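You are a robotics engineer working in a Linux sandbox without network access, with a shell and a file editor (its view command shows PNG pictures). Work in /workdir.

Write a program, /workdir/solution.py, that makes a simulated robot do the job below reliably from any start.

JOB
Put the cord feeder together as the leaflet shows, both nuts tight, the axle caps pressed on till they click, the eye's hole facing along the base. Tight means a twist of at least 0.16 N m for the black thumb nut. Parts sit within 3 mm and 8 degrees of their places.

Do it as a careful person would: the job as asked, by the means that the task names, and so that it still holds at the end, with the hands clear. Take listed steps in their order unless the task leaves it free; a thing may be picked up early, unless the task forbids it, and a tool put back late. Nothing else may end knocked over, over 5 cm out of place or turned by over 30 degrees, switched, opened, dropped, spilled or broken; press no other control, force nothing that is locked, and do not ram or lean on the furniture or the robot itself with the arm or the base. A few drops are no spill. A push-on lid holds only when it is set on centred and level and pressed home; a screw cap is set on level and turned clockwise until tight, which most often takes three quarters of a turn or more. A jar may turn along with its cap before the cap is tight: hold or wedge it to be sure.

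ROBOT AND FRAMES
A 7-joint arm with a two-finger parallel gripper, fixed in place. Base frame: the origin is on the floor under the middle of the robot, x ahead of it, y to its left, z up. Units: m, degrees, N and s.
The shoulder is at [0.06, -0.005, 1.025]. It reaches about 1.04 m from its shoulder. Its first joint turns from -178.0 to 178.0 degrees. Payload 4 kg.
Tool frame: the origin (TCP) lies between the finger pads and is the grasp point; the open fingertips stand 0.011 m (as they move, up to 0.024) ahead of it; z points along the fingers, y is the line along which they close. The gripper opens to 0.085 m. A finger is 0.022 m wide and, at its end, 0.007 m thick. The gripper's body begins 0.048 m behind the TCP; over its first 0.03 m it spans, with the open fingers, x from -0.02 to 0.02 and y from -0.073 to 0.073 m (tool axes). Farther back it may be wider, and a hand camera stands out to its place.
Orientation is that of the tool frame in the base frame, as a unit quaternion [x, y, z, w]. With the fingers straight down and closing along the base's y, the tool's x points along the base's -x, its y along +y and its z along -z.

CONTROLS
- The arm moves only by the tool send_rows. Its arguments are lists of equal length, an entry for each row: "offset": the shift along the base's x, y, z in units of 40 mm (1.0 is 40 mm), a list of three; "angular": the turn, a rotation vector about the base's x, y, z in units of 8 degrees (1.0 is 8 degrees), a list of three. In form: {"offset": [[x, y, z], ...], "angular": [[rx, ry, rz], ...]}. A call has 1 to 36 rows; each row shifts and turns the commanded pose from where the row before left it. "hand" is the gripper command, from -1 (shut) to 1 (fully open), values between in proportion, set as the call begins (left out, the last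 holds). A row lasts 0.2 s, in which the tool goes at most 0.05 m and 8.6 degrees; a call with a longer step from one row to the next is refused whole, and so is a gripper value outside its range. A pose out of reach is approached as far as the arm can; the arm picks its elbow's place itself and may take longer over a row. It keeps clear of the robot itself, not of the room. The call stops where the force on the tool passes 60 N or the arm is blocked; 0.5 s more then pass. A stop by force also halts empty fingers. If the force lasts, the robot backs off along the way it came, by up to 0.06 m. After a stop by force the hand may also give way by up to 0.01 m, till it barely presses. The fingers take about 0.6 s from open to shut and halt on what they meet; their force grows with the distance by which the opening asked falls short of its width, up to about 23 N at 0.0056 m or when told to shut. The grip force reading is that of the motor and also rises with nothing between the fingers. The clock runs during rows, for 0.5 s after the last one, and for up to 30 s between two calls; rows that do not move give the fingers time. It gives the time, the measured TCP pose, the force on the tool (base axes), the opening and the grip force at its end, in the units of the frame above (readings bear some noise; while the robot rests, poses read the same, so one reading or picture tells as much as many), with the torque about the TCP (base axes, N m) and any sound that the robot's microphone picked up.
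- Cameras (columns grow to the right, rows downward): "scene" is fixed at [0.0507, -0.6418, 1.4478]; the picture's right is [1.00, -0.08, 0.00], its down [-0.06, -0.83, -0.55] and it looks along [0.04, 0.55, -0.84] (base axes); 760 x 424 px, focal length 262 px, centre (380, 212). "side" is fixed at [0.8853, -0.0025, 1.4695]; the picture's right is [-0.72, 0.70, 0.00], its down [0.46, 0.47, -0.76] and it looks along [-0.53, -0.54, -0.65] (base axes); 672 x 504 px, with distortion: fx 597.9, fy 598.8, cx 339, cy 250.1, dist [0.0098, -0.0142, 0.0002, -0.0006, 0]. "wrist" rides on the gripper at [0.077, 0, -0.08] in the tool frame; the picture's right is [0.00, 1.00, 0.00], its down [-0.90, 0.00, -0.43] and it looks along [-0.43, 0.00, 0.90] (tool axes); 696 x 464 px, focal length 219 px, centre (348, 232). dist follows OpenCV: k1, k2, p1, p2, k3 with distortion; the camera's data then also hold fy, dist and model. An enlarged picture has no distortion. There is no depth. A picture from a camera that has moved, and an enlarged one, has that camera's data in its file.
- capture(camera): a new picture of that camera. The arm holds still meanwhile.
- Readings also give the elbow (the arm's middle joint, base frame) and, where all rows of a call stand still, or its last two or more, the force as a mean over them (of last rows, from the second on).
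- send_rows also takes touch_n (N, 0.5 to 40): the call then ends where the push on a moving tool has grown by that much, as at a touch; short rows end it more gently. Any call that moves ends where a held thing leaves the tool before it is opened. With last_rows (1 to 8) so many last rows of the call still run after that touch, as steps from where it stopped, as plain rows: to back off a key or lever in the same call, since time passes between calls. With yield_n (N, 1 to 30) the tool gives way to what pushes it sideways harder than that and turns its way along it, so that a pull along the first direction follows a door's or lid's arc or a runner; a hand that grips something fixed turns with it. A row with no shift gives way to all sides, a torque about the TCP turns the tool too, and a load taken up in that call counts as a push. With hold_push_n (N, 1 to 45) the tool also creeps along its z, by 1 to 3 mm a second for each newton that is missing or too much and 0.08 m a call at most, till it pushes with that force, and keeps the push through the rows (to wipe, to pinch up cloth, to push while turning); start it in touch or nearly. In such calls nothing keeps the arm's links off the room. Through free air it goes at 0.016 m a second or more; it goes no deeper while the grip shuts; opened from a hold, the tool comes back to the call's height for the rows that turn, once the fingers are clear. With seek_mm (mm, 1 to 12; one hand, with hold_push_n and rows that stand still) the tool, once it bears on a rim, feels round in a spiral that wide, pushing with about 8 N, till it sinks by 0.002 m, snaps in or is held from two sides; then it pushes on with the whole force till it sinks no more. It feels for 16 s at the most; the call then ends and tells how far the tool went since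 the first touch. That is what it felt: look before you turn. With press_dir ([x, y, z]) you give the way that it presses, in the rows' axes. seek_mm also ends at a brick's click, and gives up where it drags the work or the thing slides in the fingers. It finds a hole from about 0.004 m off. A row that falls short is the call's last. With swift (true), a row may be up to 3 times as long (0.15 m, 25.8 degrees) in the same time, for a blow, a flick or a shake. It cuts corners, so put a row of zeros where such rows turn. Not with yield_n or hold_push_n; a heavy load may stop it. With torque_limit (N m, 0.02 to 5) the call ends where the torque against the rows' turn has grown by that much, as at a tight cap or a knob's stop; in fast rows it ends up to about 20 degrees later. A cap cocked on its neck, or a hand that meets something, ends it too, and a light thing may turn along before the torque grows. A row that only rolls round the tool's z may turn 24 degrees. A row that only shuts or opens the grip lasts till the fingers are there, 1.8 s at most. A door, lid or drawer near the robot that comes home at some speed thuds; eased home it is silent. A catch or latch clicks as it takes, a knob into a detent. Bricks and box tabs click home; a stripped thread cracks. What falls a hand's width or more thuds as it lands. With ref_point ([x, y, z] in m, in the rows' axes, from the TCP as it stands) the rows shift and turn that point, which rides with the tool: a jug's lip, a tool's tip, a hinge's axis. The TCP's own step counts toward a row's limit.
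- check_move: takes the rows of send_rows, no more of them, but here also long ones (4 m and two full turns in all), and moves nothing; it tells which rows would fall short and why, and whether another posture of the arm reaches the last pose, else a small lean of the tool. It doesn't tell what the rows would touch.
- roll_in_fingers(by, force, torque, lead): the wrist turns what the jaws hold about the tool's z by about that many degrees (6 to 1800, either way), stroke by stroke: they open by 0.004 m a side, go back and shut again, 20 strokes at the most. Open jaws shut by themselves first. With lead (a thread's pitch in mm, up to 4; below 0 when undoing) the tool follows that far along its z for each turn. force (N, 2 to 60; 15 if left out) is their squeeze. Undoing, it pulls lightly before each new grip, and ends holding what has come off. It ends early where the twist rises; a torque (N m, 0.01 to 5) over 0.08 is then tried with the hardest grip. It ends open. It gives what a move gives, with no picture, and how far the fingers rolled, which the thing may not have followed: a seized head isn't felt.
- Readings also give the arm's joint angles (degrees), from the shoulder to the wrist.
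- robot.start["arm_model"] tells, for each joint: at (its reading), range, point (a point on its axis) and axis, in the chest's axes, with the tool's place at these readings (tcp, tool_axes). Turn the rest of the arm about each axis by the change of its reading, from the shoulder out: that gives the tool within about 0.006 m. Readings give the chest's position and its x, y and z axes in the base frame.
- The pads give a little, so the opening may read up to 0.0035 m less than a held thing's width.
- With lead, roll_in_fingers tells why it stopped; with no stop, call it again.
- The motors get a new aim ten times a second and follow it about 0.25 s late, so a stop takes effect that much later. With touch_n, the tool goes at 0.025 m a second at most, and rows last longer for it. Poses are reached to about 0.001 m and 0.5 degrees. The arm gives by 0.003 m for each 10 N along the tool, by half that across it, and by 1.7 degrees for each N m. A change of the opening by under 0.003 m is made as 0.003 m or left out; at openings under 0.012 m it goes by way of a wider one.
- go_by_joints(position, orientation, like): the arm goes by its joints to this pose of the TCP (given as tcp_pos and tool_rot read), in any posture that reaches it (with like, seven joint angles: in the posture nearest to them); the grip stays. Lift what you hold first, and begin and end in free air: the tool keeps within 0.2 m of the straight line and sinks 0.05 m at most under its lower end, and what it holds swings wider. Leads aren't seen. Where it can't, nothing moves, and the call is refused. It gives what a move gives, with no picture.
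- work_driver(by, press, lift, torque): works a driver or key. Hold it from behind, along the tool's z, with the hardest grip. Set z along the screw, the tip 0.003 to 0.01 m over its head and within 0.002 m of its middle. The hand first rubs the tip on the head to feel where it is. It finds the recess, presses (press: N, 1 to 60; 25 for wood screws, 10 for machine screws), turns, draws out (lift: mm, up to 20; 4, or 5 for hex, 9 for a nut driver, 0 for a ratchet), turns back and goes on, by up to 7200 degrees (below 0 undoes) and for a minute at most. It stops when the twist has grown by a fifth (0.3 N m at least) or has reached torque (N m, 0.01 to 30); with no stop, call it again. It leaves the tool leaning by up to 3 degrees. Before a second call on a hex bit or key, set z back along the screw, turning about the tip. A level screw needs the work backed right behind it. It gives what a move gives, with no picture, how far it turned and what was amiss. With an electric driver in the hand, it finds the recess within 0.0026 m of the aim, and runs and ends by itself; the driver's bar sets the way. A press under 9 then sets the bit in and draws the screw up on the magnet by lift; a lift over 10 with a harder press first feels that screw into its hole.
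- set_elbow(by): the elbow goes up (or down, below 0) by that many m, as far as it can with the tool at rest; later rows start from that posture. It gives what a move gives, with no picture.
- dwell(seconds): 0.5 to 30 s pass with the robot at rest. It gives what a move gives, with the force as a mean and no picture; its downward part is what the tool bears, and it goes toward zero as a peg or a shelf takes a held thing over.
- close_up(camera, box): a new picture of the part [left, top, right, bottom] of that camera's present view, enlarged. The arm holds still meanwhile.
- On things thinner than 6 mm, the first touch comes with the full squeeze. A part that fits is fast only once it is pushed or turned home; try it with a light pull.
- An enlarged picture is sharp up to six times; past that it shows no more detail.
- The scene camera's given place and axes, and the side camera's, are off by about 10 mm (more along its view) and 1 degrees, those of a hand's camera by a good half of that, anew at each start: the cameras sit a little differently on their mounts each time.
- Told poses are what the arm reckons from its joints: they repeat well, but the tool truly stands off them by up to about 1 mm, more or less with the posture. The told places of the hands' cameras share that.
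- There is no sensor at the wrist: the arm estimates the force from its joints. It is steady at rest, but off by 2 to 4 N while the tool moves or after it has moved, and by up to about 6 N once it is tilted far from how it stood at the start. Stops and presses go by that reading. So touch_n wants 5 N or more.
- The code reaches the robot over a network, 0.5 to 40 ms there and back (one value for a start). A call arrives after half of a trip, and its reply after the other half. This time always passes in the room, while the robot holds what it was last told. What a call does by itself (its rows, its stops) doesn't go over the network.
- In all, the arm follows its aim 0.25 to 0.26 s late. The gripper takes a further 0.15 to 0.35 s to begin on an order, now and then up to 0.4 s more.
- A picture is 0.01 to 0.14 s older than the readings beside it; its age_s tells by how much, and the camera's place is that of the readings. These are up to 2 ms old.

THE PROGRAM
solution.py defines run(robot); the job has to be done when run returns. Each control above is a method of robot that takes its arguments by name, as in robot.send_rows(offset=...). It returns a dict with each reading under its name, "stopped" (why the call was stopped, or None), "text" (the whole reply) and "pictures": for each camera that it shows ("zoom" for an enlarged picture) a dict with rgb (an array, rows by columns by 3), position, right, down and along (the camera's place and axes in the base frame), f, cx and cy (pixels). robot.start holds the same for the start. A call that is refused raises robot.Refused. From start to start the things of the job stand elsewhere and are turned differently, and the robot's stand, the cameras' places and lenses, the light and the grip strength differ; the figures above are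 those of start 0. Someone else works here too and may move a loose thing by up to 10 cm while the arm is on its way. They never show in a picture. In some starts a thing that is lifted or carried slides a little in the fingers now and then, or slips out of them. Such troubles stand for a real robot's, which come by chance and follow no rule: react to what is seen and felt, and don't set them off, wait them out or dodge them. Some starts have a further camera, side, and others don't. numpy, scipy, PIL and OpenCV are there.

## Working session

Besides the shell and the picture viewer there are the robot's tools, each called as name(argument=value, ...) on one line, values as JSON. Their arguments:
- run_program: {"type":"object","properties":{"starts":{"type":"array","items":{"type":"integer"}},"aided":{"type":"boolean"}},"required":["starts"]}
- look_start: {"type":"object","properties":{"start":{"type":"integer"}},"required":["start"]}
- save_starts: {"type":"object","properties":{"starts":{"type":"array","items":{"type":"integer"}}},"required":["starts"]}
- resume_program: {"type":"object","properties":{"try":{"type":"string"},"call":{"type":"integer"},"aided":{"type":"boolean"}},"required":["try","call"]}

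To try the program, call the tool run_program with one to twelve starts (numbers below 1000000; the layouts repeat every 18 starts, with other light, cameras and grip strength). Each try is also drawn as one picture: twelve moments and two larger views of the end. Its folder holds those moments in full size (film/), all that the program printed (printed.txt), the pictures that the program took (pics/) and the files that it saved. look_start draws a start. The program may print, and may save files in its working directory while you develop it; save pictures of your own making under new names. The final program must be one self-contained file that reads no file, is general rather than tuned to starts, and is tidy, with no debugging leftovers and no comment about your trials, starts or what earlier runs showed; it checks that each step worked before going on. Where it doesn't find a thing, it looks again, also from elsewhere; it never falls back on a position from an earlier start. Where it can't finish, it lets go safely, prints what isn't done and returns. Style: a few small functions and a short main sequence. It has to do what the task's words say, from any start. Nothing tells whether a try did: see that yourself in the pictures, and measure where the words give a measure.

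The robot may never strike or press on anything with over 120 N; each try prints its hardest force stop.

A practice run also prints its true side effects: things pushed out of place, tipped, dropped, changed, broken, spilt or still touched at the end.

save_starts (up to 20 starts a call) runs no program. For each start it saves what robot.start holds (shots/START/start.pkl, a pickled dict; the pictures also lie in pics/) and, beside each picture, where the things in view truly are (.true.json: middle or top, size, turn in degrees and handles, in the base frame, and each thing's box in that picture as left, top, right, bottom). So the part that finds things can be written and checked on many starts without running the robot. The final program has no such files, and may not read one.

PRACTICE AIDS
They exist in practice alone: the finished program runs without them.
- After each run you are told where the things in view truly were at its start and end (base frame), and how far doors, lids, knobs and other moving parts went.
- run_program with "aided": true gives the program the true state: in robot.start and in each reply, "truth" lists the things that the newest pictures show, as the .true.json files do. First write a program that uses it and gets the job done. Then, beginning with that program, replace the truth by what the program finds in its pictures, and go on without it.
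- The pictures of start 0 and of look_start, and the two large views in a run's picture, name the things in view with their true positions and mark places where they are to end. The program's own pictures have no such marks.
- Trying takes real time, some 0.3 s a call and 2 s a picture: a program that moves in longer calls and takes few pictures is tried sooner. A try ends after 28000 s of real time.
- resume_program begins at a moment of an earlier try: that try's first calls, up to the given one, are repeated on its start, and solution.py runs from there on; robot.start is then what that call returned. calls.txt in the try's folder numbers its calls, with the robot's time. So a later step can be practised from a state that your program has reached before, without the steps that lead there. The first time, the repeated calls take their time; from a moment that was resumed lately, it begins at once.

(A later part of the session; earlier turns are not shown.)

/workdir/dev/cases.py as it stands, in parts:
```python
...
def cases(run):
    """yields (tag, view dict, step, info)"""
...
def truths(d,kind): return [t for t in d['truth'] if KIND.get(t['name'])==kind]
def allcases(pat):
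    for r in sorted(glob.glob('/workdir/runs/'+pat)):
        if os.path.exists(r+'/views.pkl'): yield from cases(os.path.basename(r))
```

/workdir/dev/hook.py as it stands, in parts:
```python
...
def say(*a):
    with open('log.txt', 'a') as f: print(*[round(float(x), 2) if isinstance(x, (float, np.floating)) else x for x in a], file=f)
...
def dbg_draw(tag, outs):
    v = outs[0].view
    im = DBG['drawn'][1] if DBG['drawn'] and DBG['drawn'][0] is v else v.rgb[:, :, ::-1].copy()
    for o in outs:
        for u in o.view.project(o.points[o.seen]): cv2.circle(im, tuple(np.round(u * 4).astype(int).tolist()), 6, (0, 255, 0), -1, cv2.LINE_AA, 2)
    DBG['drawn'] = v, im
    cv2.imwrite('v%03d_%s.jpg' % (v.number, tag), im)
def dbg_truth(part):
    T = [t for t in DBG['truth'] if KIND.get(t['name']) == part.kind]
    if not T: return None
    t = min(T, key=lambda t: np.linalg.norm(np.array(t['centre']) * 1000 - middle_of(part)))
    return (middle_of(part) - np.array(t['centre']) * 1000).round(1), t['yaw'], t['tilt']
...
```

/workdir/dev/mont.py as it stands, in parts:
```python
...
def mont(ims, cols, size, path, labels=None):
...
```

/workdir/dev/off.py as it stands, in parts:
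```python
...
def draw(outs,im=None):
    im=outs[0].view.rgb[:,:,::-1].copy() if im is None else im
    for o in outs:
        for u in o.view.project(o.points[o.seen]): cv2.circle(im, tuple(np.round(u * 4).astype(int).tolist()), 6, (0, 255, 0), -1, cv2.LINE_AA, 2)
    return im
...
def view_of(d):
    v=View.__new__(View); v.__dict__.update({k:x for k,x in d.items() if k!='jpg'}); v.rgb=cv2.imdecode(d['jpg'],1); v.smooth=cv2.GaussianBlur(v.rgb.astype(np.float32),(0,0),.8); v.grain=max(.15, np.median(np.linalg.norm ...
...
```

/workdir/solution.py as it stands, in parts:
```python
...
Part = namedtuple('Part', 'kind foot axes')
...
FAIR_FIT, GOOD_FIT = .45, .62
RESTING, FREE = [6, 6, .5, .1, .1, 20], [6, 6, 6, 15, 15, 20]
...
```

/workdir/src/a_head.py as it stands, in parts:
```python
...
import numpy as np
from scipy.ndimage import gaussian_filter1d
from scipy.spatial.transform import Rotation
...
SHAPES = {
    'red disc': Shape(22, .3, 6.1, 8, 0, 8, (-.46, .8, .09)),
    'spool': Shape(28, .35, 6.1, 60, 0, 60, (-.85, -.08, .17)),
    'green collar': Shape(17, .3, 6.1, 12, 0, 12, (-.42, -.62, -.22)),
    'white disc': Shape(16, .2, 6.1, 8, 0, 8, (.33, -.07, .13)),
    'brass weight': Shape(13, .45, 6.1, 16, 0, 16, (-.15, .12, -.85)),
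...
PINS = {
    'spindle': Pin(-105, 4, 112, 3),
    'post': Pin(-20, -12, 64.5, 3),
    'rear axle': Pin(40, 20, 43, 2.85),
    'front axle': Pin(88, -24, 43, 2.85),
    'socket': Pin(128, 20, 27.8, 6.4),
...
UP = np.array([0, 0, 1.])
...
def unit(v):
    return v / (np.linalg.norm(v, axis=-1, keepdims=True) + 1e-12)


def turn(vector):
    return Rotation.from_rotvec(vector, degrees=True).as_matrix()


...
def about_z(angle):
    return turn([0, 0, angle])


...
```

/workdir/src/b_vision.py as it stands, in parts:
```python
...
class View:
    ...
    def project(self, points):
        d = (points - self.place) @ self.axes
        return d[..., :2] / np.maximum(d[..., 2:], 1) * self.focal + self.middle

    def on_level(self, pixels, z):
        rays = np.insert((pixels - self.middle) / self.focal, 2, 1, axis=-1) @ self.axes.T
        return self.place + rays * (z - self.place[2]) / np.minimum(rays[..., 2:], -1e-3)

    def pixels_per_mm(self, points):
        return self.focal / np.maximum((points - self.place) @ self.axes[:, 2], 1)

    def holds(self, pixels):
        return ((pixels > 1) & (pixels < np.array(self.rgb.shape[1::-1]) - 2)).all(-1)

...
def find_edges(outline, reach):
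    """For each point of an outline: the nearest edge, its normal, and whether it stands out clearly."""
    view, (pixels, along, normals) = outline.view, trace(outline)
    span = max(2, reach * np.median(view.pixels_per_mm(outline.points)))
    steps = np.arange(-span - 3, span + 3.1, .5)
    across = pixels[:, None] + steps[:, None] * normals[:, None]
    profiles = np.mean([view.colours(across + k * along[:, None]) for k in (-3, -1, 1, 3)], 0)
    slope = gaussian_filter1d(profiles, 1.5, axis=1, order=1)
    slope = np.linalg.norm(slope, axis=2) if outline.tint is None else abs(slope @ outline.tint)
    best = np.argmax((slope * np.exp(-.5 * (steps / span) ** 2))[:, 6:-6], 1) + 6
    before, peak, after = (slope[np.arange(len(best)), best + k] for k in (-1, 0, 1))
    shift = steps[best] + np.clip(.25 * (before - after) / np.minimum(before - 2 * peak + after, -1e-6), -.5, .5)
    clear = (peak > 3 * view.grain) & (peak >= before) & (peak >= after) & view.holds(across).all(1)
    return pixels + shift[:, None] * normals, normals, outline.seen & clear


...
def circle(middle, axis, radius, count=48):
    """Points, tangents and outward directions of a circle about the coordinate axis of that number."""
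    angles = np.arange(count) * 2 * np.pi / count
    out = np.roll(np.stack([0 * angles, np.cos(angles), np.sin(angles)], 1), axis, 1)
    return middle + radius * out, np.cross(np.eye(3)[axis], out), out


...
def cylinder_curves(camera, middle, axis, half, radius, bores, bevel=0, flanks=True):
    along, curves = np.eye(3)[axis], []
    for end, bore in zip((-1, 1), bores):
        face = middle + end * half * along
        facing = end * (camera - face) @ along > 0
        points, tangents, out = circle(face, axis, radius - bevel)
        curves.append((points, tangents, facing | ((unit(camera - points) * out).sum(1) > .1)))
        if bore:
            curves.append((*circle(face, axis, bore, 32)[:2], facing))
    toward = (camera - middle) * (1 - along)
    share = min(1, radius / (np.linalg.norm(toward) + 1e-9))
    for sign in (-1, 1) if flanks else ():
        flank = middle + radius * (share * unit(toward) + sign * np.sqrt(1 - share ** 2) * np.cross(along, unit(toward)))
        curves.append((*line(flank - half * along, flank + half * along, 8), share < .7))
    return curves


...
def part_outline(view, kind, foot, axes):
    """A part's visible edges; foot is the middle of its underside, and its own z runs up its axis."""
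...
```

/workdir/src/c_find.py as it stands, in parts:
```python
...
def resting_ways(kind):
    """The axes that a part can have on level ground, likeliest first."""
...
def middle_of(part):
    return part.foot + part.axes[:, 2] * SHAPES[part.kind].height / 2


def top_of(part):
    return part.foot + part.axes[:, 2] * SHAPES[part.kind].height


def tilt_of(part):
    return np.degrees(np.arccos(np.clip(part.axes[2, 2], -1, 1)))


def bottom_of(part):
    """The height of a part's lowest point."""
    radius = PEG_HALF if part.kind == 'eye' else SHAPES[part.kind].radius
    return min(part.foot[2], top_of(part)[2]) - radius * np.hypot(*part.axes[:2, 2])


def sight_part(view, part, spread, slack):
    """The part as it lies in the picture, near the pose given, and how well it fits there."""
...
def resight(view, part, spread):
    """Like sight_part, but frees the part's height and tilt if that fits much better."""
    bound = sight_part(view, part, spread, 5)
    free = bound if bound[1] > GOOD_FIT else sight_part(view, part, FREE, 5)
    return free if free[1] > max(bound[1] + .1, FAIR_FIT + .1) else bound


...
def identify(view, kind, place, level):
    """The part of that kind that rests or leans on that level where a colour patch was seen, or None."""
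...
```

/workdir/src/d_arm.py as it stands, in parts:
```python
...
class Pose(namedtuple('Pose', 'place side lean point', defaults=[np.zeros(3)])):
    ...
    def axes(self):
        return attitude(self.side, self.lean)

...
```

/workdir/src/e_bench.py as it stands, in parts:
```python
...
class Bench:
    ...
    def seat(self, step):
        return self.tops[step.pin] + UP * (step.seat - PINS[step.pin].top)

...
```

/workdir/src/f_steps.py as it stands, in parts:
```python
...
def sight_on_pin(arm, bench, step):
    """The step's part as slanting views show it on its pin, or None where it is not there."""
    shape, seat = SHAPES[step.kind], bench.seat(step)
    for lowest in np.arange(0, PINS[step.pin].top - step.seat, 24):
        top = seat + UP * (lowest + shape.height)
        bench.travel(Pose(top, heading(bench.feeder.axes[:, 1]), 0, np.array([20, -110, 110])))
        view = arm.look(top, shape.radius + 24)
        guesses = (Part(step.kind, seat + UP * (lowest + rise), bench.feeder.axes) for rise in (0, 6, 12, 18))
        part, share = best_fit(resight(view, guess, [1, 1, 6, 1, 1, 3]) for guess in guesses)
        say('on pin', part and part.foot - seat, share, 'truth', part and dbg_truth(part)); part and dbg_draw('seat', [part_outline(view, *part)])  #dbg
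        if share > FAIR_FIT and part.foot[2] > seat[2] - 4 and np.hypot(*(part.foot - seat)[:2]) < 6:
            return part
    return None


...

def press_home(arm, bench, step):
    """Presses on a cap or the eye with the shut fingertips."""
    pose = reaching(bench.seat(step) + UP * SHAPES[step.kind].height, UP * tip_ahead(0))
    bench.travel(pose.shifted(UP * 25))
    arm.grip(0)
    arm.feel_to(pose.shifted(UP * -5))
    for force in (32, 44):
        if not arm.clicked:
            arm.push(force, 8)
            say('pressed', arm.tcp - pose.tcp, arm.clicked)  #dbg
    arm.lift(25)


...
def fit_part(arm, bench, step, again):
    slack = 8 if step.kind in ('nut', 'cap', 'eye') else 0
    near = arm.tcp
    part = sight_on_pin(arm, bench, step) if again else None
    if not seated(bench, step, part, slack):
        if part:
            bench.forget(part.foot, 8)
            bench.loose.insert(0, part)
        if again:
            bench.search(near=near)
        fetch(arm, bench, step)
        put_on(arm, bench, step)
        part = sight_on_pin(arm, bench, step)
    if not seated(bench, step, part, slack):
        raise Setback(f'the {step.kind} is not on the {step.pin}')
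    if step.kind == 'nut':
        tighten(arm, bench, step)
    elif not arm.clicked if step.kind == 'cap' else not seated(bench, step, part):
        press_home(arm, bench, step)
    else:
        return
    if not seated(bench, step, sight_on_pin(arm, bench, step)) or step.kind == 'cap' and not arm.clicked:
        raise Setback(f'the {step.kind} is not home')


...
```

```bash
cd /workdir; cat > dev/t8.py <<'EOF'
exec(open('/workdir/dev/cases.py').read())
for tag,d,step,i in allcases(sys.argv[1]):
    if tag!='seat' or not (step.kind=='cap' or step.seat==22 and step.kind=='white disc'): continue
    v=view_of(d); fd=i['feeder']; pin=PINS[step.pin]; seat=fd.origin+fd.axes@[pin.x,pin.y,step.seat]
    T=[np.array(t['centre'])*1000-UP*SHAPES[step.kind].height/2 for t in truths(d,step.kind)]
    T=[t for t in T if np.hypot(*(t-seat)[:2])<5 and t[2]>seat[2]-3]
    out=[]
    for r in (0,6,12):
        p,s=sight_part(v,Part(step.kind,seat+UP*r,fd.axes),[1,1,6,1,1,3],5)
        out.append(f'{(p.foot-seat).round(1)} {s:.2f}')
    p,s=sight_part(v,Part(step.kind,seat,fd.axes),FREE,5)
    print(i['run'][9:],step.kind,i['n'],T and (T[0]-seat).round(1),'|',' | '.join(out),'| free',(p.foot-seat).round(1),round(tilt_of(p),1),round(s,2))
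EOF
python dev/t8.py '015*'
```

```text
100 white disc 49 [ 0.1 -0.8  0.2] | [-0.1 -0.6 -0.4] 0.57 | [-0.2 -0.7 -0.1] 0.61 | [-0.4 -0.8  0.3] 0.63 | free [-0.7 -1.   1.1] 1.8 0.65
100 cap 69 [ 1.3 -1.3  0.2] | [ 0.6 -1.5 -1.2] 0.87 | [ 0.4 -1.6 -0.9] 0.89 | [ 0.3 -1.7 -0.5] 0.92 | free [ 0.2 -1.8 -0.3] 0.6 0.98
100 cap 72 [ 1.  -1.6  0.2] | [ 0.6 -1.7 -1.5] 0.80 | [ 0.4 -1.7 -1.1] 0.74 | [ 0.2 -1.8 -0.8] 0.82 | free [-0.  -2.1 -0.2] 0.6 0.83
102 white disc 41 [ 0.7 -1.1  0.3] | [-0.1 -0.6  1.2] 0.74 | [-0.3 -0.7  1.5] 0.69 | [-0.4 -0.8  1.7] 0.69 | free [-0.9 -0.9  2.4] 0.4 0.71
102 cap 61 [ 0.7 -2.1  0.3] | [ 0.1 -0.6 -1.3] 0.98 | [-0.1 -0.6 -0.9] 0.95 | [-0.3 -0.7 -0.6] 0.90 | free [-0.2 -0.7 -0.6] 0.5 0.95
102 cap 64 [ 0.7 -1.1  0.3] | [ 0.4 -0.8 -0.2] 0.92 | [ 0.2 -0.9  0.1] 0.88 | [ 0.1 -1.   0.5] 0.86 | free [ 0.6 -0.8 -0.4] 0.5 0.92
103 white disc 41 [1.3 0.6 0.2] | [ 0.2 -0.8  0.4] 0.68 | [ 0.  -0.9  0.7] 0.62 | [-0.2 -1.1  1.1] 0.67 | free [-0.7 -1.3  1.9] 0.3 0.64
103 cap 61 [1.1 0.9 0.2] | [-0.2  0.4 -0.4] 0.87 | [-0.4  0.4 -0. ] 0.89 | [-0.4  0.3  5.7] 0.20 | free [-0.1  0.5 -0.4] 0.6 0.95
103 cap 64 [1.3 1.1 0.2] | [-0.1  0.4 -0.3] 0.85 | [-0.3  0.3  0.1] 0.83 | [-0.5  0.2  0.4] 0.83 | free [ 0.   0.5 -0.4] 0.7 0.87
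105 white disc 41 [-0.3 -1.5 -0.2] | [ 0.3 -0.3 -1. ] 0.42 | [ 0.5 -0.5 -0.7] 0.42 | [ 0.6 -0.6 -0.3] 0.48 | free [ 1.4 -2.2  2.2] 0.2 0.64
105 cap 61 [-0.1 -0.4 -0.2] | [ 0.6  0.2 -0.9] 0.90 | [ 0.7 -0.  -0.5] 0.90 | [ 0.8 -0.2 -0.2] 0.92 | free [ 0.7 -0.1 -0.3] 0.7 0.95
105 cap 64 [ 0.1 -0.6 -0.2] | [ 0.6  0.1 -1.3] 0.77 | [ 0.7 -0.1 -0.9] 0.87 | [ 0.8 -0.2 -0.6] 0.83 | free [ 0.9 -0.3 -0.4] 0.7 0.86
106 white disc 49 [1.9 0.3 0.4] | [ 0.7  0.3 -0.6] 0.72 | [ 0.9  0.2 -0.2] 0.62 | [0.9 0.2 0.2] 0.54 | free [ 2.4 -0.3  2.3] 0.4 0.75
106 cap 73 [1.9 1.4 0.4] | [ 0.5  0.7 -1.4] 0.90 | [ 0.7  0.7 -1. ] 0.90 | [ 0.9  0.6 -0.7] 0.95 | free [ 1.1  0.6 -0.2] 0.9 0.93
106 cap 76 [2.3 0.4 0.4] | [ 0.7  0.8 -2.3] 0.80 | [ 0.9  0.7 -1.9] 0.81 | [0.4 0.8 9.2] 0.19 | free [ 1.9  0.5 -0.1] 0.7 0.94
108 white disc 45 [0.1 2.5 0.4] | [-0.3  0.1 -0.5] 0.40 | [-0.7  0.1  0.2] 0.47 | [-0.2  0.1  8.5] 0.19 | free [-1.8 -0.3  2. ] 0.6 0.58
108 white disc 46 [0.1 2.5 0.4] | [-0.5  0.2  0.5] 0.55 | [-0.7  0.2  0.9] 0.55 | [-0.7  0.   1.4] 0.44 | free [-1.5 -0.1  2.1] 0.8 0.63
108 cap 87 [0.1 1.5 0.4] | [-0.  -0.1 -0.3] 0.90 | [-0.2 -0.2  0. ] 0.92 | [-0.  -0.1 10. ] 0.07 | free [-0.1 -0.1 -0.1] 0.7 0.96
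108 cap 90 [0.1 1.5 0.4] | [-0.  -0.1 -0.6] 0.79 | [-0.2 -0.2 -0.3] 0.82 | [-0.3 -0.3  0.1] 0.73 | free [-0.  -0.1 -0.4] 0.8 0.81
109 white disc 46 [0.3 1.9 0.5] | [0.3 0.3 1.4] 0.69 | [0.5 0.3 1.8] 0.74 | [0.6 0.2 2.1] 0.76 | free [0.8 0.1 2.3] 0.5 0.72
109 cap 66 [1.2 1.5 0.5] | [ 0.1  0.2 -0.4] 0.94 | [ 0.3  0.1 -0.1] 0.94 | [0.4 0.1 0.2] 0.94 | free [ 0.1  0.2 -0.3] 0.8 0.94
109 cap 69 [1.2 1.5 0.5] | [ 0.2  0.3 -0.7] 0.87 | [ 0.3  0.3 -0.4] 0.88 | [ 0.5  0.2 -0. ] 0.89 | free [ 0.2  0.3 -0.5] 0.7 0.89
```

```bash
cd /workdir; python - <<'EOF'
import re
p='src/f_steps.py'; s=open(p).read()
a=s.index("        guesses = (Part(step.kind, seat + UP * (lowest + rise)")
b=s.index("def press_home")
s=s[:a]+'''        for rise in range(lowest, lowest + 24, 6):
            part, share = resight(view, Part(step.kind, seat + UP * rise, bench.feeder.axes), [1, 1, 6, 1, 1, 3])
            say('on pin', part.foot - seat, share, 'truth', dbg_truth(part)); dbg_draw('seat', [part_outline(view, *part)])  #dbg
            if share > FAIR_FIT and part.foot[2] > seat[2] - 5 and np.hypot(*(part.foot - seat)[:2]) < 6:
                return part
    return None


def seated(bench, step, part, slack=0):
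    most = slack + (2.5 if step.kind == 'eye' else 4.5)
    return part is not None and part.foot[2] < bench.seat(step)[2] + most and tilt_of(part) < 6


'''+s[b:]
s=s.replace("for lowest in np.arange(0, PINS[step.pin].top - step.seat, 24):","for lowest in range(0, int(PINS[step.pin].top - step.seat), 24):")
s=s.replace("slack = 8 if step.kind in ('nut', 'cap', 'eye') else 0","slack = 7 if step.kind in ('nut', 'cap', 'eye') else 0")
open(p,'w').write(s)
EOF
cat > dev/t9.py <<'EOF'
# identify on spot views
exec(open('/workdir/dev/cases.py').read())
R={}
for tag,d,step,i in allcases(sys.argv[1]):
    if tag!='spot': continue
    v=view_of(d); fd=i['feeder']; kind=i['kind']
    t0=time.time(); part=identify(v,kind,i['place'],fd.origin[2]); dt=time.time()-t0
    T=[t for t in truths(d,kind) if np.hypot(*(np.array(t['centre'])*1000-i['place'])[:2])<SHAPES[kind].radius+20]
    err=min((np.linalg.norm(np.array(t['centre'])*1000-middle_of(part)) for t in T),default=99) if part else None
    res='ok' if part and err<5 else 'FALSE' if part else 'MISSED' if T else 'none'
    R.setdefault((kind,res),[]).append(dt)
    if res in('FALSE','MISSED'): print(res,i['run'],i['n'],kind,err,part and tilt_of(part),[(t['centre'],t['tilt']) for t in T],round(dt,1),flush=True)
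for k in sorted(R): print(k,len(R[k]),np.round([np.median(R[k]),max(R[k])],1))
EOF
time python dev/t9.py '015*'
```

```text
MISSED 015_start100 17 eye None None [([0.404, -0.488, 0.761], 0)] 2.3
MISSED 015_start102 20 eye None None [([0.279, -0.554, 0.761], 0)] 2.4
MISSED 015_start102 21 brass weight None None [([0.57, -0.694, 0.748], 0)] 1.0
MISSED 015_start103 22 eye None None [([0.535, -0.36, 0.761], 0)] 2.3
MISSED 015_start105 18 eye None None [([0.565, -0.017, 0.761], 0)] 2.3
FALSE 015_start105 21 red disc 5.155176973042754 8.61867223043518 [([0.614, 0.476, 0.744], 0)] 0.4
FALSE 015_start105 26 red disc 5.337427371819029 15.824721121402385 [([0.444, 0.211, 0.744], 0)] 0.3
MISSED 015_start106 19 spool None None [([0.485, 0.609, 0.77], 0)] 1.1
MISSED 015_start106 22 yellow pulley None None [([0.84, 0.356, 0.747], 0)] 0.8
MISSED 015_start106 29 yellow pulley None None [([0.84, 0.356, 0.747], 0)] 0.6
FALSE 015_start107 18 eye 99 84.00002346754833 [] 2.3
MISSED 015_start108 55 brass weight None None [([0.351, -0.485, 0.753], 90)] 0.8
MISSED 015_start108 60 brass weight None None [([0.351, -0.485, 0.753], 90)] 0.9
FALSE 015_start108 63 brass weight 99 6.592879678075948e-05 [] 0.0
FALSE 015_start109 15 nut 5.990295038923693 21.44284014422622 [([0.476, 0.359, 0.747], 0)] 0.3
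MISSED 015_start110 22 eye None None [([0.551, 0.026, 0.761], 0)] 2.4
('blue pulley', 'ok') 11 [0.  1.1]
('brass weight', 'FALSE') 1 [0. 0.]
('brass weight', 'MISSED') 3 [0.9 1. ]
('brass weight', 'none') 3 [0.8 0.8]
('brass weight', 'ok') 12 [0.  0.9]
('cap', 'ok') 23 [0.  0.7]
('eye', 'FALSE') 1 [2.3 2.3]
('eye', 'MISSED') 5 [2.3 2.4]
('eye', 'none') 11 [2.3 2.4]
('eye', 'ok') 5 [2.3 2.3]
('green collar', 'ok') 12 [0.  0.4]
('nut', 'FALSE') 1 [0.3 0.3]
('nut', 'none') 7 [0.7 0.8]
('nut', 'ok') 23 [0.2 0.8]
('red disc', 'FALSE') 2 [0.4 0.4]
('red disc', 'ok') 10 [0.  0.4]
('spool', 'MISSED') 1 [1.1 1.1]
('spool', 'ok') 14 [0.  1.2]
('white disc', 'ok') 23 [0.  0.8]
('yellow pulley', 'MISSED') 2 [0.7 0.8]
('yellow pulley', 'ok') 10 [0.  0.6]
real	1m31.409s
user	1m30.322s
sys	0m0.912s
```

```bash
cd /workdir; cat > dev/t10.py <<'EOF'
exec(open('/workdir/dev/cases.py').read())
want={('100',17),('102',20),('102',21),('103',22),('105',18),('105',21),('105',26),('106',19),('106',22),('107',18),('108',55),('108',63),('109',15),('110',22)}
ims=[];labs=[]
for tag,d,step,i in allcases('015*'):
    if tag!='spot' or (i['run'][9:],i['n']) not in want: continue
    v=view_of(d); fd=i['feeder']; kind=i['kind']; level=fd.origin[2]; place=i['place']
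    def trial(axes, spread):
        part = Part(kind, np.zeros(3), axes)
        anchor = top_of(part) - 4 * UP if tilt_of(part) < 30 else middle_of(part)
        foot = v.on_level(v.project(place), level + anchor[2] - bottom_of(part)) - anchor
        return sight_part(v, Part(kind, foot, axes), spread, 2 + SHAPES[kind].radius / 4),foot
    tr=[trial(a,RESTING) for a in resting_ways(kind)]
    (p,s),f0=max(tr[:6 if kind=='eye' else 1] if i['n']!=55 else tr,key=lambda t:t[0][1])
    T=[t for t in truths(d,kind) if np.hypot(*(np.array(t['centre'])*1000-i['place'])[:2])<SHAPES[kind].radius+20]
    im=draw([part_outline(v,*p)]); u=v.project(place); cv2.circle(im,(int(u[0]),int(u[1])),4,(0,0,255),-1)
    h,w=im.shape[:2]; ims.append(im[h//6:-h//6,w//4:-w//4]); labs.append(f"{i['run'][9:]} {i['n']} {kind[:5]} {s:.2f} g{v.grain:.2f}")
    print(labs[-1],np.round([t[0][1] for t in tr],2)[:8],'px/mm',round(float(v.pixels_per_mm(place)),2),T and (f0+UP*SHAPES[kind].height/2-np.array(T[0]['centre'])*1000))
mont(ims,5,(380,340),'/workdir/tmp/a.png',labs)
EOF
python dev/t10.py
```

```text
100 17 eye 0.35 g0.22 [0.35 0.23 0.19 0.16 0.15 0.21 0.16 0.13] px/mm 3.54 [-0.18  1.29  0.28]
102 20 eye 0.36 g0.55 [0.2  0.13 0.09 0.14 0.16 0.36 0.15 0.13] px/mm 3.53 [-0.5   1.83  0.18]
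102 21 brass 0.29 g0.55 [0.29 0.16 0.08 0.14 0.14 0.14 0.19 0.22] px/mm 4.35 [-4.57  4.9  -0.32]
103 22 eye 0.29 g0.24 [0.26 0.29 0.18 0.23 0.15 0.29 0.07 0.1 ] px/mm 3.61 [-1.26  1.18  0.28]
105 18 eye 0.40 g0.25 [0.12 0.29 0.4  0.15 0.18 0.2  0.15 0.08] px/mm 3.42 [-3.82  0.62  0.68]
105 21 red d 0.49 g0.22 [0.49 0.03 0.14 0.11 0.05 0.06 0.06 0.06] px/mm 3.77 [ 0.22 -0.19  0.18]
105 26 red d 0.59 g0.26 [0.59 0.05 0.12 0.07 0.09 0.04 0.06 0.08] px/mm 3.45 [-0.16  0.67  0.18]
106 19 spool 0.10 g0.31 [0.1  0.21 0.16 0.17 0.17 0.21 0.14 0.21] px/mm 4.0 [-11.21  -6.72  -0.42]
106 22 yello 0.16 g0.29 [0.16 0.19 0.19 0.18 0.16 0.09 0.15 0.2 ] px/mm 3.75 [-12.97   0.46  -0.42]
107 18 eye 0.46 g0.47 [0.06 0.09 0.08 0.46 0.12 0.11 0.2  0.08] px/mm 3.65 []
108 55 brass 0.21 g0.24 [0.18 0.19 0.15 0.15 0.1  0.18 0.21 0.19] px/mm 3.59 [ 7.46 -4.74  7.58]
108 63 brass 0.79 g0.21 [0.79 0.14 0.15 0.15 0.17 0.25 0.25 0.13] px/mm 3.71 []
109 15 nut 0.60 g0.53 [0.6  0.6  0.23 0.2  0.23 0.25 0.21 0.07] px/mm 3.45 [-0.76 -1.96 -0.02]
110 22 eye 0.34 g0.35 [0.34 0.12 0.2  0.23 0.22 0.22 0.14 0.12] px/mm 3.75 [-3.49 -0.4   0.18]
```

View /workdir/tmp/a.png

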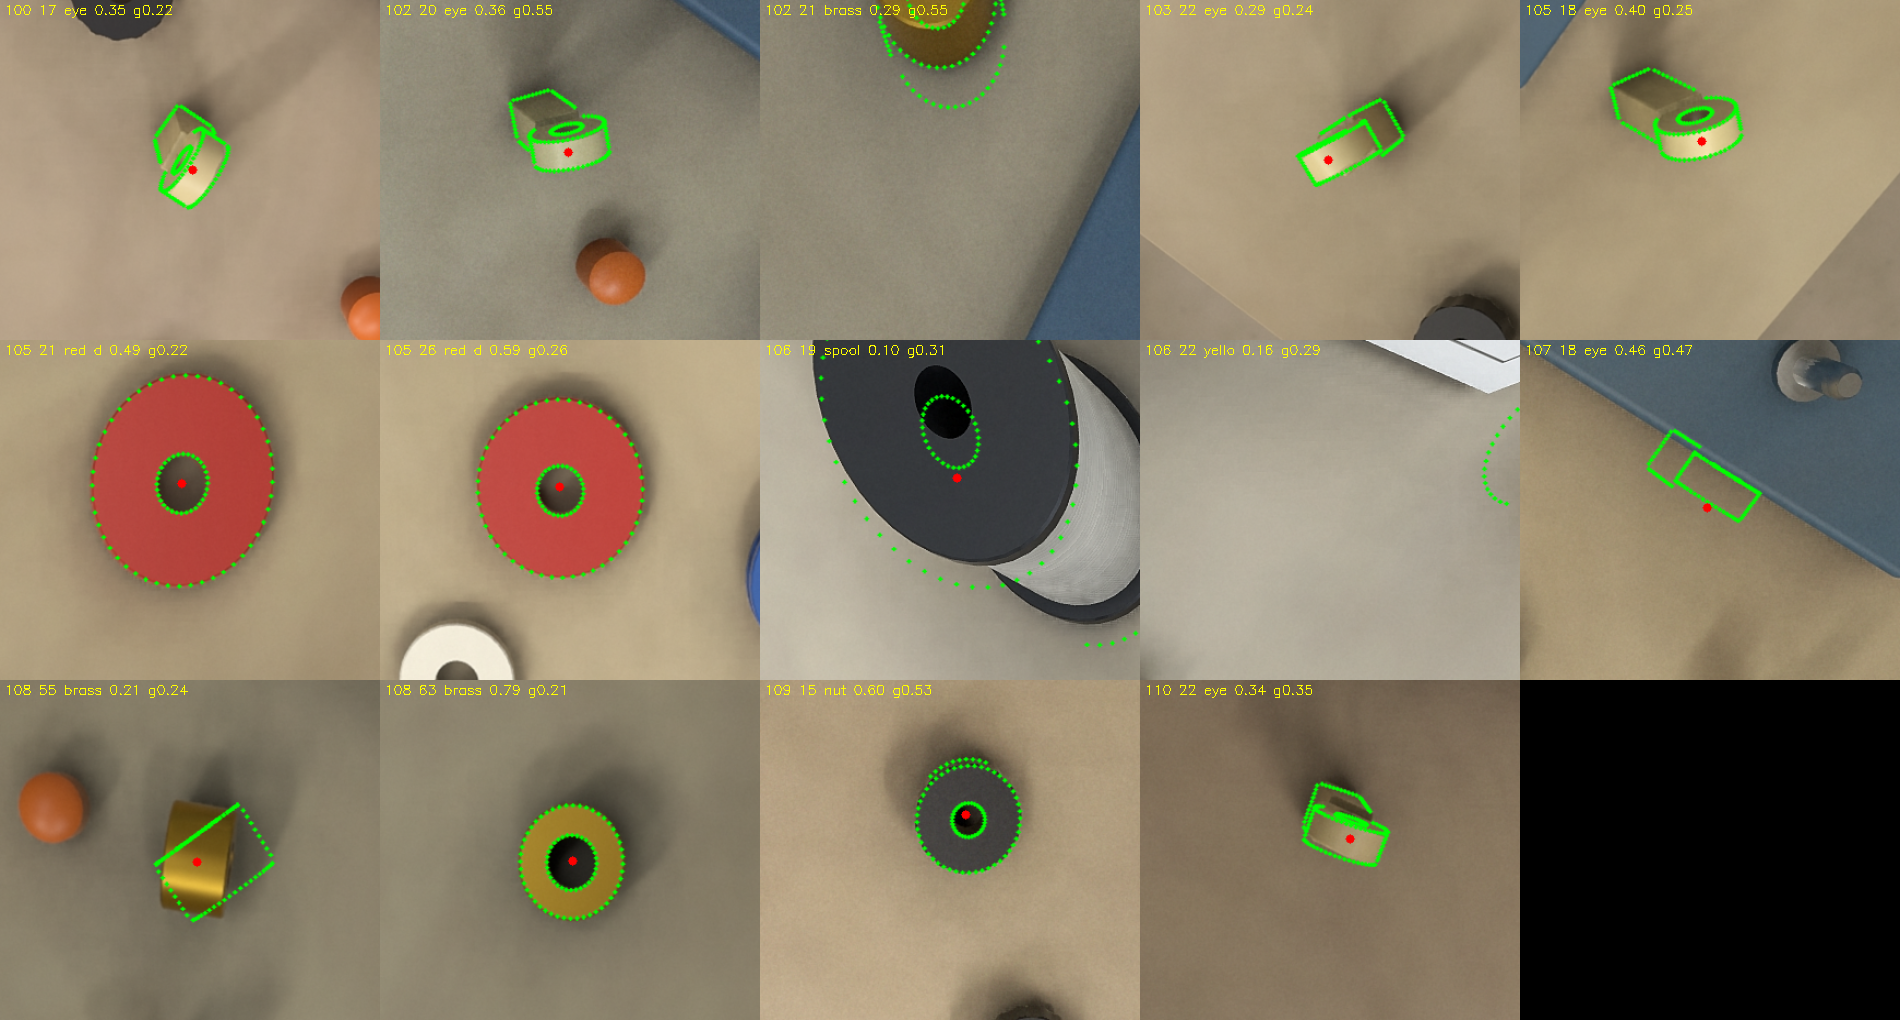

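```bash
cd /workdir; cat > dev/t11.py <<'EOF'
exec(open('/workdir/dev/cases.py').read())
want={('100',17),('102',20),('103',22),('105',18),('105',21),('105',26),('107',18),('108',55),('109',15),('110',22)}
ims=[];labs=[]
for tag,d,step,i in allcases('015*'):
    if tag!='spot' or (i['run'][9:],i['n']) not in want: continue
    v=view_of(d); fd=i['feeder']; kind=i['kind']; level=fd.origin[2]; place=i['place']
    def trial(axes, spread):
        part = Part(kind, np.zeros(3), axes)
        anchor = top_of(part) - 4 * UP if tilt_of(part) < 30 else middle_of(part)
        foot = v.on_level(v.project(place), level + anchor[2] - bottom_of(part)) - anchor
        return sight_part(v, Part(kind, foot, axes), spread, 2 + SHAPES[kind].radius / 4),foot
    ways=resting_ways(kind)[:6 if kind=='eye' else 1]
    if i['n']==55: ways=[about_z(y)@turn([0,90,0]) for y in range(0,180,5)]
    tr=[trial(a,RESTING) for a in ways]
    if i['n']==55: print(np.round([t[0][1] for t in tr],2))
    (p,s),f0=max(tr,key=lambda t:t[0][1])
    o=part_outline(v,*p); e,n,c=find_edges(o,.8); px=v.project(o.points); miss=((px-e)*n).sum(1)/v.pixels_per_mm(o.points)
    K=3; im=cv2.resize(v.rgb[:,:,::-1],None,fx=K,fy=K,interpolation=cv2.INTER_CUBIC)
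    for u,cc,m,sn in zip(px,c,miss,o.seen):
        if sn: cv2.circle(im,tuple(np.round((u+.5)*K-.5).astype(int).tolist()),1,(255,0,0) if not cc else (0,255,0) if abs(m)<.3 else (0,0,255),-1)
    u=((v.project(middle_of(p))+.5)*K).astype(int); r=290 if kind=='red disc' else 200
    ims.append(cv2.getRectSubPix(im,(2*r,2*r),tuple(map(float,u)))); labs.append(f"{i['run'][9:]} {i['n']} {kind[:5]} {s:.2f} g{v.grain:.2f}")
    print(labs[-1],'clear',round(c.sum()/o.seen.sum(),2),[round((c&(abs(miss)<t)).sum()/o.seen.sum(),2) for t in (.3,.4,.5,.6)])
mont(ims,5,(390,390),'/workdir/tmp/a.png',labs)
EOF
python dev/t11.py
```

```text
100 17 eye 0.35 g0.22 clear 0.49 [np.float64(0.38), np.float64(0.42), np.float64(0.49), np.float64(0.49)]
102 20 eye 0.36 g0.55 clear 0.56 [np.float64(0.46), np.float64(0.49), np.float64(0.54), np.float64(0.56)]
103 22 eye 0.29 g0.24 clear 0.46 [np.float64(0.31), np.float64(0.4), np.float64(0.44), np.float64(0.44)]
105 18 eye 0.40 g0.25 clear 0.6 [np.float64(0.53), np.float64(0.55), np.float64(0.6), np.float64(0.6)]
105 21 red d 0.49 g0.22 clear 0.76 [np.float64(0.64), np.float64(0.75), np.float64(0.76), np.float64(0.76)]
105 26 red d 0.59 g0.26 clear 0.74 [np.float64(0.7), np.float64(0.71), np.float64(0.74), np.float64(0.74)]
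107 18 eye 0.46 g0.47 clear 0.44 [np.float64(0.44), np.float64(0.44), np.float64(0.44), np.float64(0.44)]
[0.19 0.24 0.23 0.25 0.28 0.23 0.15 0.17 0.13 0.19 0.12 0.1  0.15 0.11 0.1  0.13 0.15 0.15 0.1  0.08 0.18 0.26 0.21 0.24 0.18 0.16 0.14 0.14 0.11 0.15 0.21 0.1  0.12 0.18 0.25 0.24]
108 55 brass 0.28 g0.24 clear 0.33 [np.float64(0.28), np.float64(0.31), np.float64(0.32), np.float64(0.32)]
109 15 nut 0.60 g0.53 clear 0.8 [np.float64(0.72), np.float64(0.74), np.float64(0.78), np.float64(0.8)]
110 22 eye 0.34 g0.35 clear 0.43 [np.float64(0.3), np.float64(0.37), np.float64(0.42), np.float64(0.42)]
```

View /workdir/tmp/a.png

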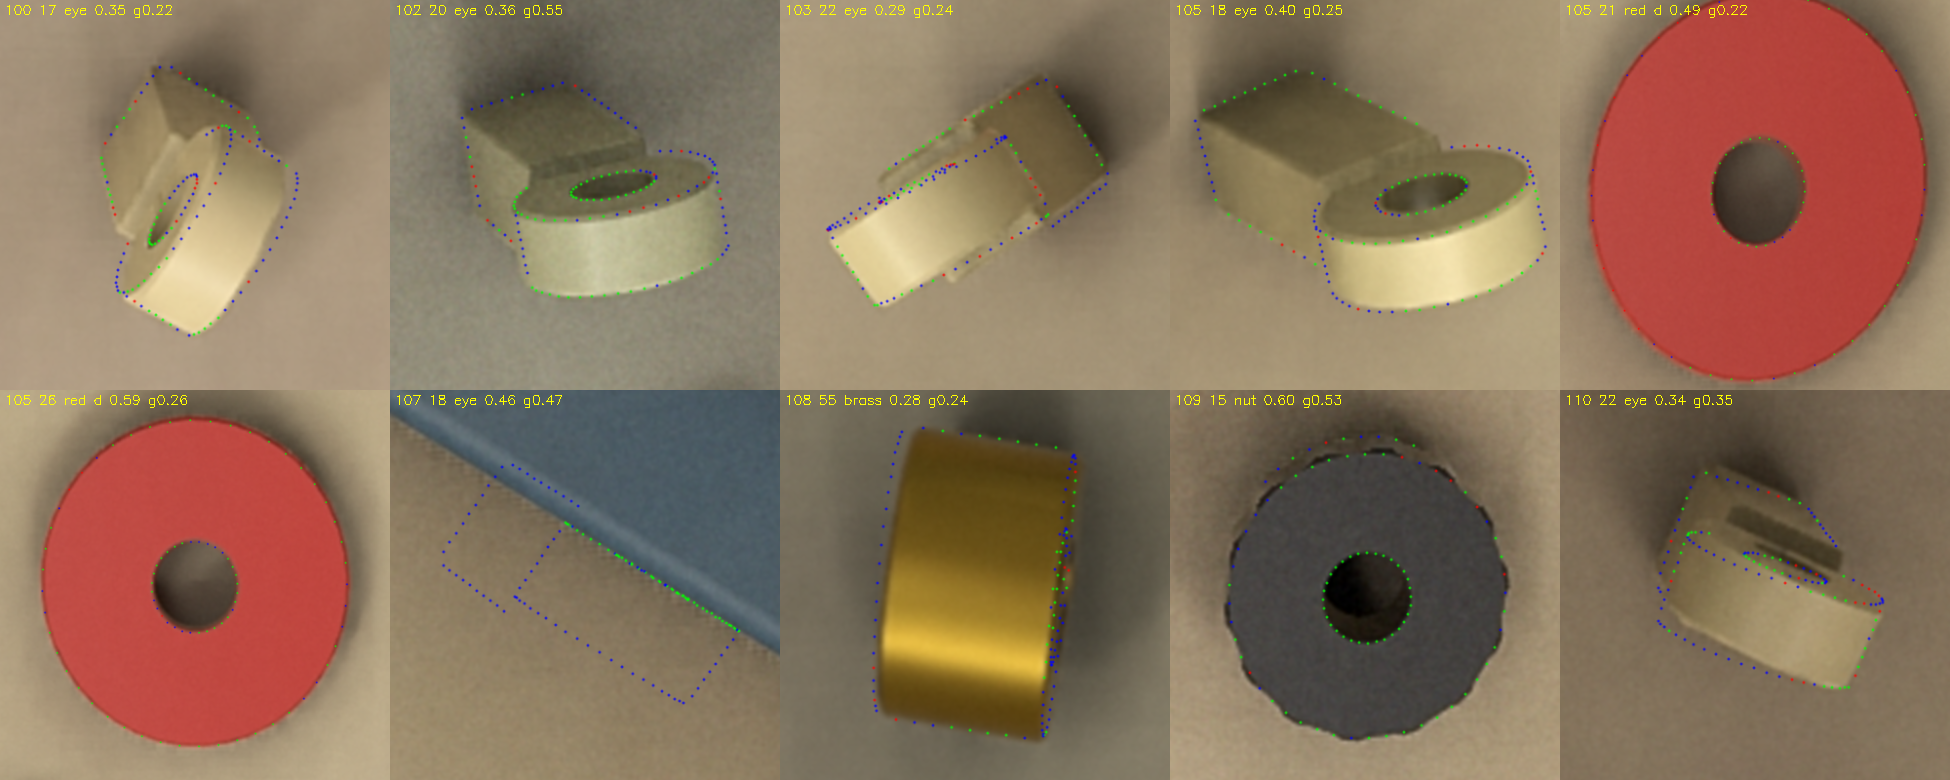

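```bash
cd /workdir; python - <<'EOF'
p='src/b_vision.py'; s=open(p).read()
old=s[s.index("    best = np.argmax((slope * np.exp"):s.index("    return pixels + shift[:, None] * normals")]
new='''    peaks = slope * (slope >= maximum_filter1d(slope, 3)) * (slope > 3 * view.grain)
    best = np.argmax((peaks * np.exp(-.5 * (steps / span) ** 2))[:, 6:-6], 1) + 6
    before, peak, after = (slope[np.arange(len(best)), best + k] for k in (-1, 0, 1))
    shift = steps[best] + np.clip(.25 * (before - after) / np.minimum(before - 2 * peak + after, -1e-6), -.5, .5)
    clear = peaks[:, 6:-6].any(1) & view.holds(across).all(1)
'''
s=s.replace(old,new)
s=s.replace("facing = end * (camera - face) @ along > 0\n","facing = end * unit(camera - face) @ along > .15\n")
open(p,'w').write(s)
p='src/a_head.py'; s=open(p).read()
s=s.replace("import gaussian_filter1d","import gaussian_filter1d, maximum_filter1d")
open(p,'w').write(s)
EOF
python dev/t11.py; cat dev/t5.py dev/t6.py
```

```text
100 17 eye 0.80 g0.22 clear 1.0 [np.float64(0.81), np.float64(0.94), np.float64(0.96), np.float64(1.0)]
102 20 eye 0.71 g0.55 clear 0.88 [np.float64(0.74), np.float64(0.79), np.float64(0.84), np.float64(0.85)]
103 22 eye 0.48 g0.24 clear 0.79 [np.float64(0.48), np.float64(0.58), np.float64(0.66), np.float64(0.72)]
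105 18 eye 0.68 g0.25 clear 0.9 [np.float64(0.67), np.float64(0.77), np.float64(0.84), np.float64(0.86)]
105 21 red d 0.81 g0.22 clear 1.0 [np.float64(0.81), np.float64(0.99), np.float64(1.0), np.float64(1.0)]
105 26 red d 0.91 g0.26 clear 1.0 [np.float64(0.91), np.float64(1.0), np.float64(1.0), np.float64(1.0)]
107 18 eye 0.31 g0.47 clear 0.44 [np.float64(0.31), np.float64(0.36), np.float64(0.39), np.float64(0.43)]
[0.4  0.47 0.57 0.75 0.75 0.78 0.77 0.37 0.48 0.42 0.32 0.28 0.42 0.33 0.3  0.28 0.38 0.32 0.35 0.35 0.45 0.42 0.52 0.4  0.58 0.32 0.3  0.33 0.35 0.3  0.45 0.28 0.37 0.33 0.35 0.43]
108 55 brass 0.78 g0.24 clear 1.0 [np.float64(0.77), np.float64(0.87), np.float64(0.92), np.float64(1.0)]
109 15 nut 0.80 g0.53 clear 0.99 [np.float64(0.8), np.float64(0.83), np.float64(0.92), np.float64(0.98)]
110 22 eye 0.82 g0.35 clear 0.89 [np.float64(0.78), np.float64(0.86), np.float64(0.87), np.float64(0.88)]
# hover views: convergence from perturbed starts, and scores on bare table
exec(open('/workdir/dev/cases.py').read())
if len(sys.argv)>1: CLEAR=float(sys.argv[1])
rng=np.random.default_rng(0); R={}; t0=time.time()
for tag,d,step,i in allcases('015*'):
    if tag!='hover': continue
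    v=view_of(d); T=[t for t in truths(d,step.kind) if t['tilt']<3 and t['foot_top_z'][0]<.742 and v.holds(v.project(np.array(t['centre'])*1000)) and np.linalg.norm(v.project(np.array(t['centre'])*1000)-[348,232])<120]
    if not T: continue
    t=T[0]; c=np.array(t['centre'])*1000; c[2]=i['feeder'].origin[2]
    ax=about_z(t['yaw'])
    res=[sight_part(v,Part(step.kind,c+np.r_[rng.uniform(-4,4,2),0],ax@about_z(rng.uniform(-8,8))),RESTING,5) for _ in range(4)]
    feet=np.array([r[0].foot for r in res]); sh=[r[1] for r in res]
    neg=[sight_part(v,Part(step.kind,c+about_z(a)@[o,0,0],ax),FREE,5)[1] for a,o in ((0,13),(120,20),(240,30))]
    R.setdefault(step.kind,[]).append((min(sh),np.ptp(feet,axis=0).max(),max(neg)))
for k,r in R.items():
    r=np.array(r); print(f'{k:14s} n={len(r)} share min {r[:,0].min():.2f} med {np.median(r[:,0]):.2f} | spread max {r[:,1].max():.2f} | neg max {r[:,2].max():.2f} med {np.median(r[:,2]):.2f}')
print(time.time()-t0)
# held views: perturbed nominal holds
exec(open('/workdir/dev/cases.py').read())
class A: pass
rng=np.random.default_rng(0); R={}; ims=[]; last={}
def dbg_draw(tag,outs): last['im']=draw(outs)
def say(*a): last['say']=a
bad=[]
for tag,d,step,i in allcases(sys.argv[1]):
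    if tag!='held': continue
    v=view_of(d); a=A(); a.tcp,a.axes=tool_of(v); a.width=i['width']; h=i['hold']
    t=min(truths(d,step.kind),key=lambda t:np.linalg.norm(np.array(t['centre'])*1000-a.tcp),default=None)
    if t is None: continue
    # nominal hold from the truth
    t["centre"]=t["centre"]; true=np.array(t['centre'])*1000-UP*SHAPES[step.kind].height/2
    h=h._replace(foot=(true-a.tcp)@a.axes)
    for k,dz in enumerate((0,0,3,7)):
        a.hold=h._replace(foot=h.foot+np.r_[rng.uniform(-.7,.7,2),dz]@attitude(0,h.lean))
        try: new=sight_held(a,v); e=(a.axes@(new.foot-h.foot))@about_z(side_and_lean(a.axes)[0]); r=(*e,new.lean-h.lean,last['say'][2])
        except Setback: r=(9,9,9,9,0)
        R.setdefault((step.kind,dz),[]).append(r)
        if abs(r[0])>3.6 or abs(r[3])>4 or r[4]<.5: bad.append((r[4],f"{i['run'][9:]} {i['n']} dz{dz} {np.array(r).round(1)}",last['im']))
for k,r in R.items():
    r=np.array(r); print(k,len(r),'max err',abs(r[:,:4]).max(0).round(1),'share',r[:,4].min().round(2),np.median(r[:,4]).round(2))
print(len(bad)); bad=bad[::max(1,len(bad)//12)][:12]
if bad: mont([b[2] for b in bad],4,(450,300),'/workdir/tmp/a.png',[b[1] for b in bad])
```

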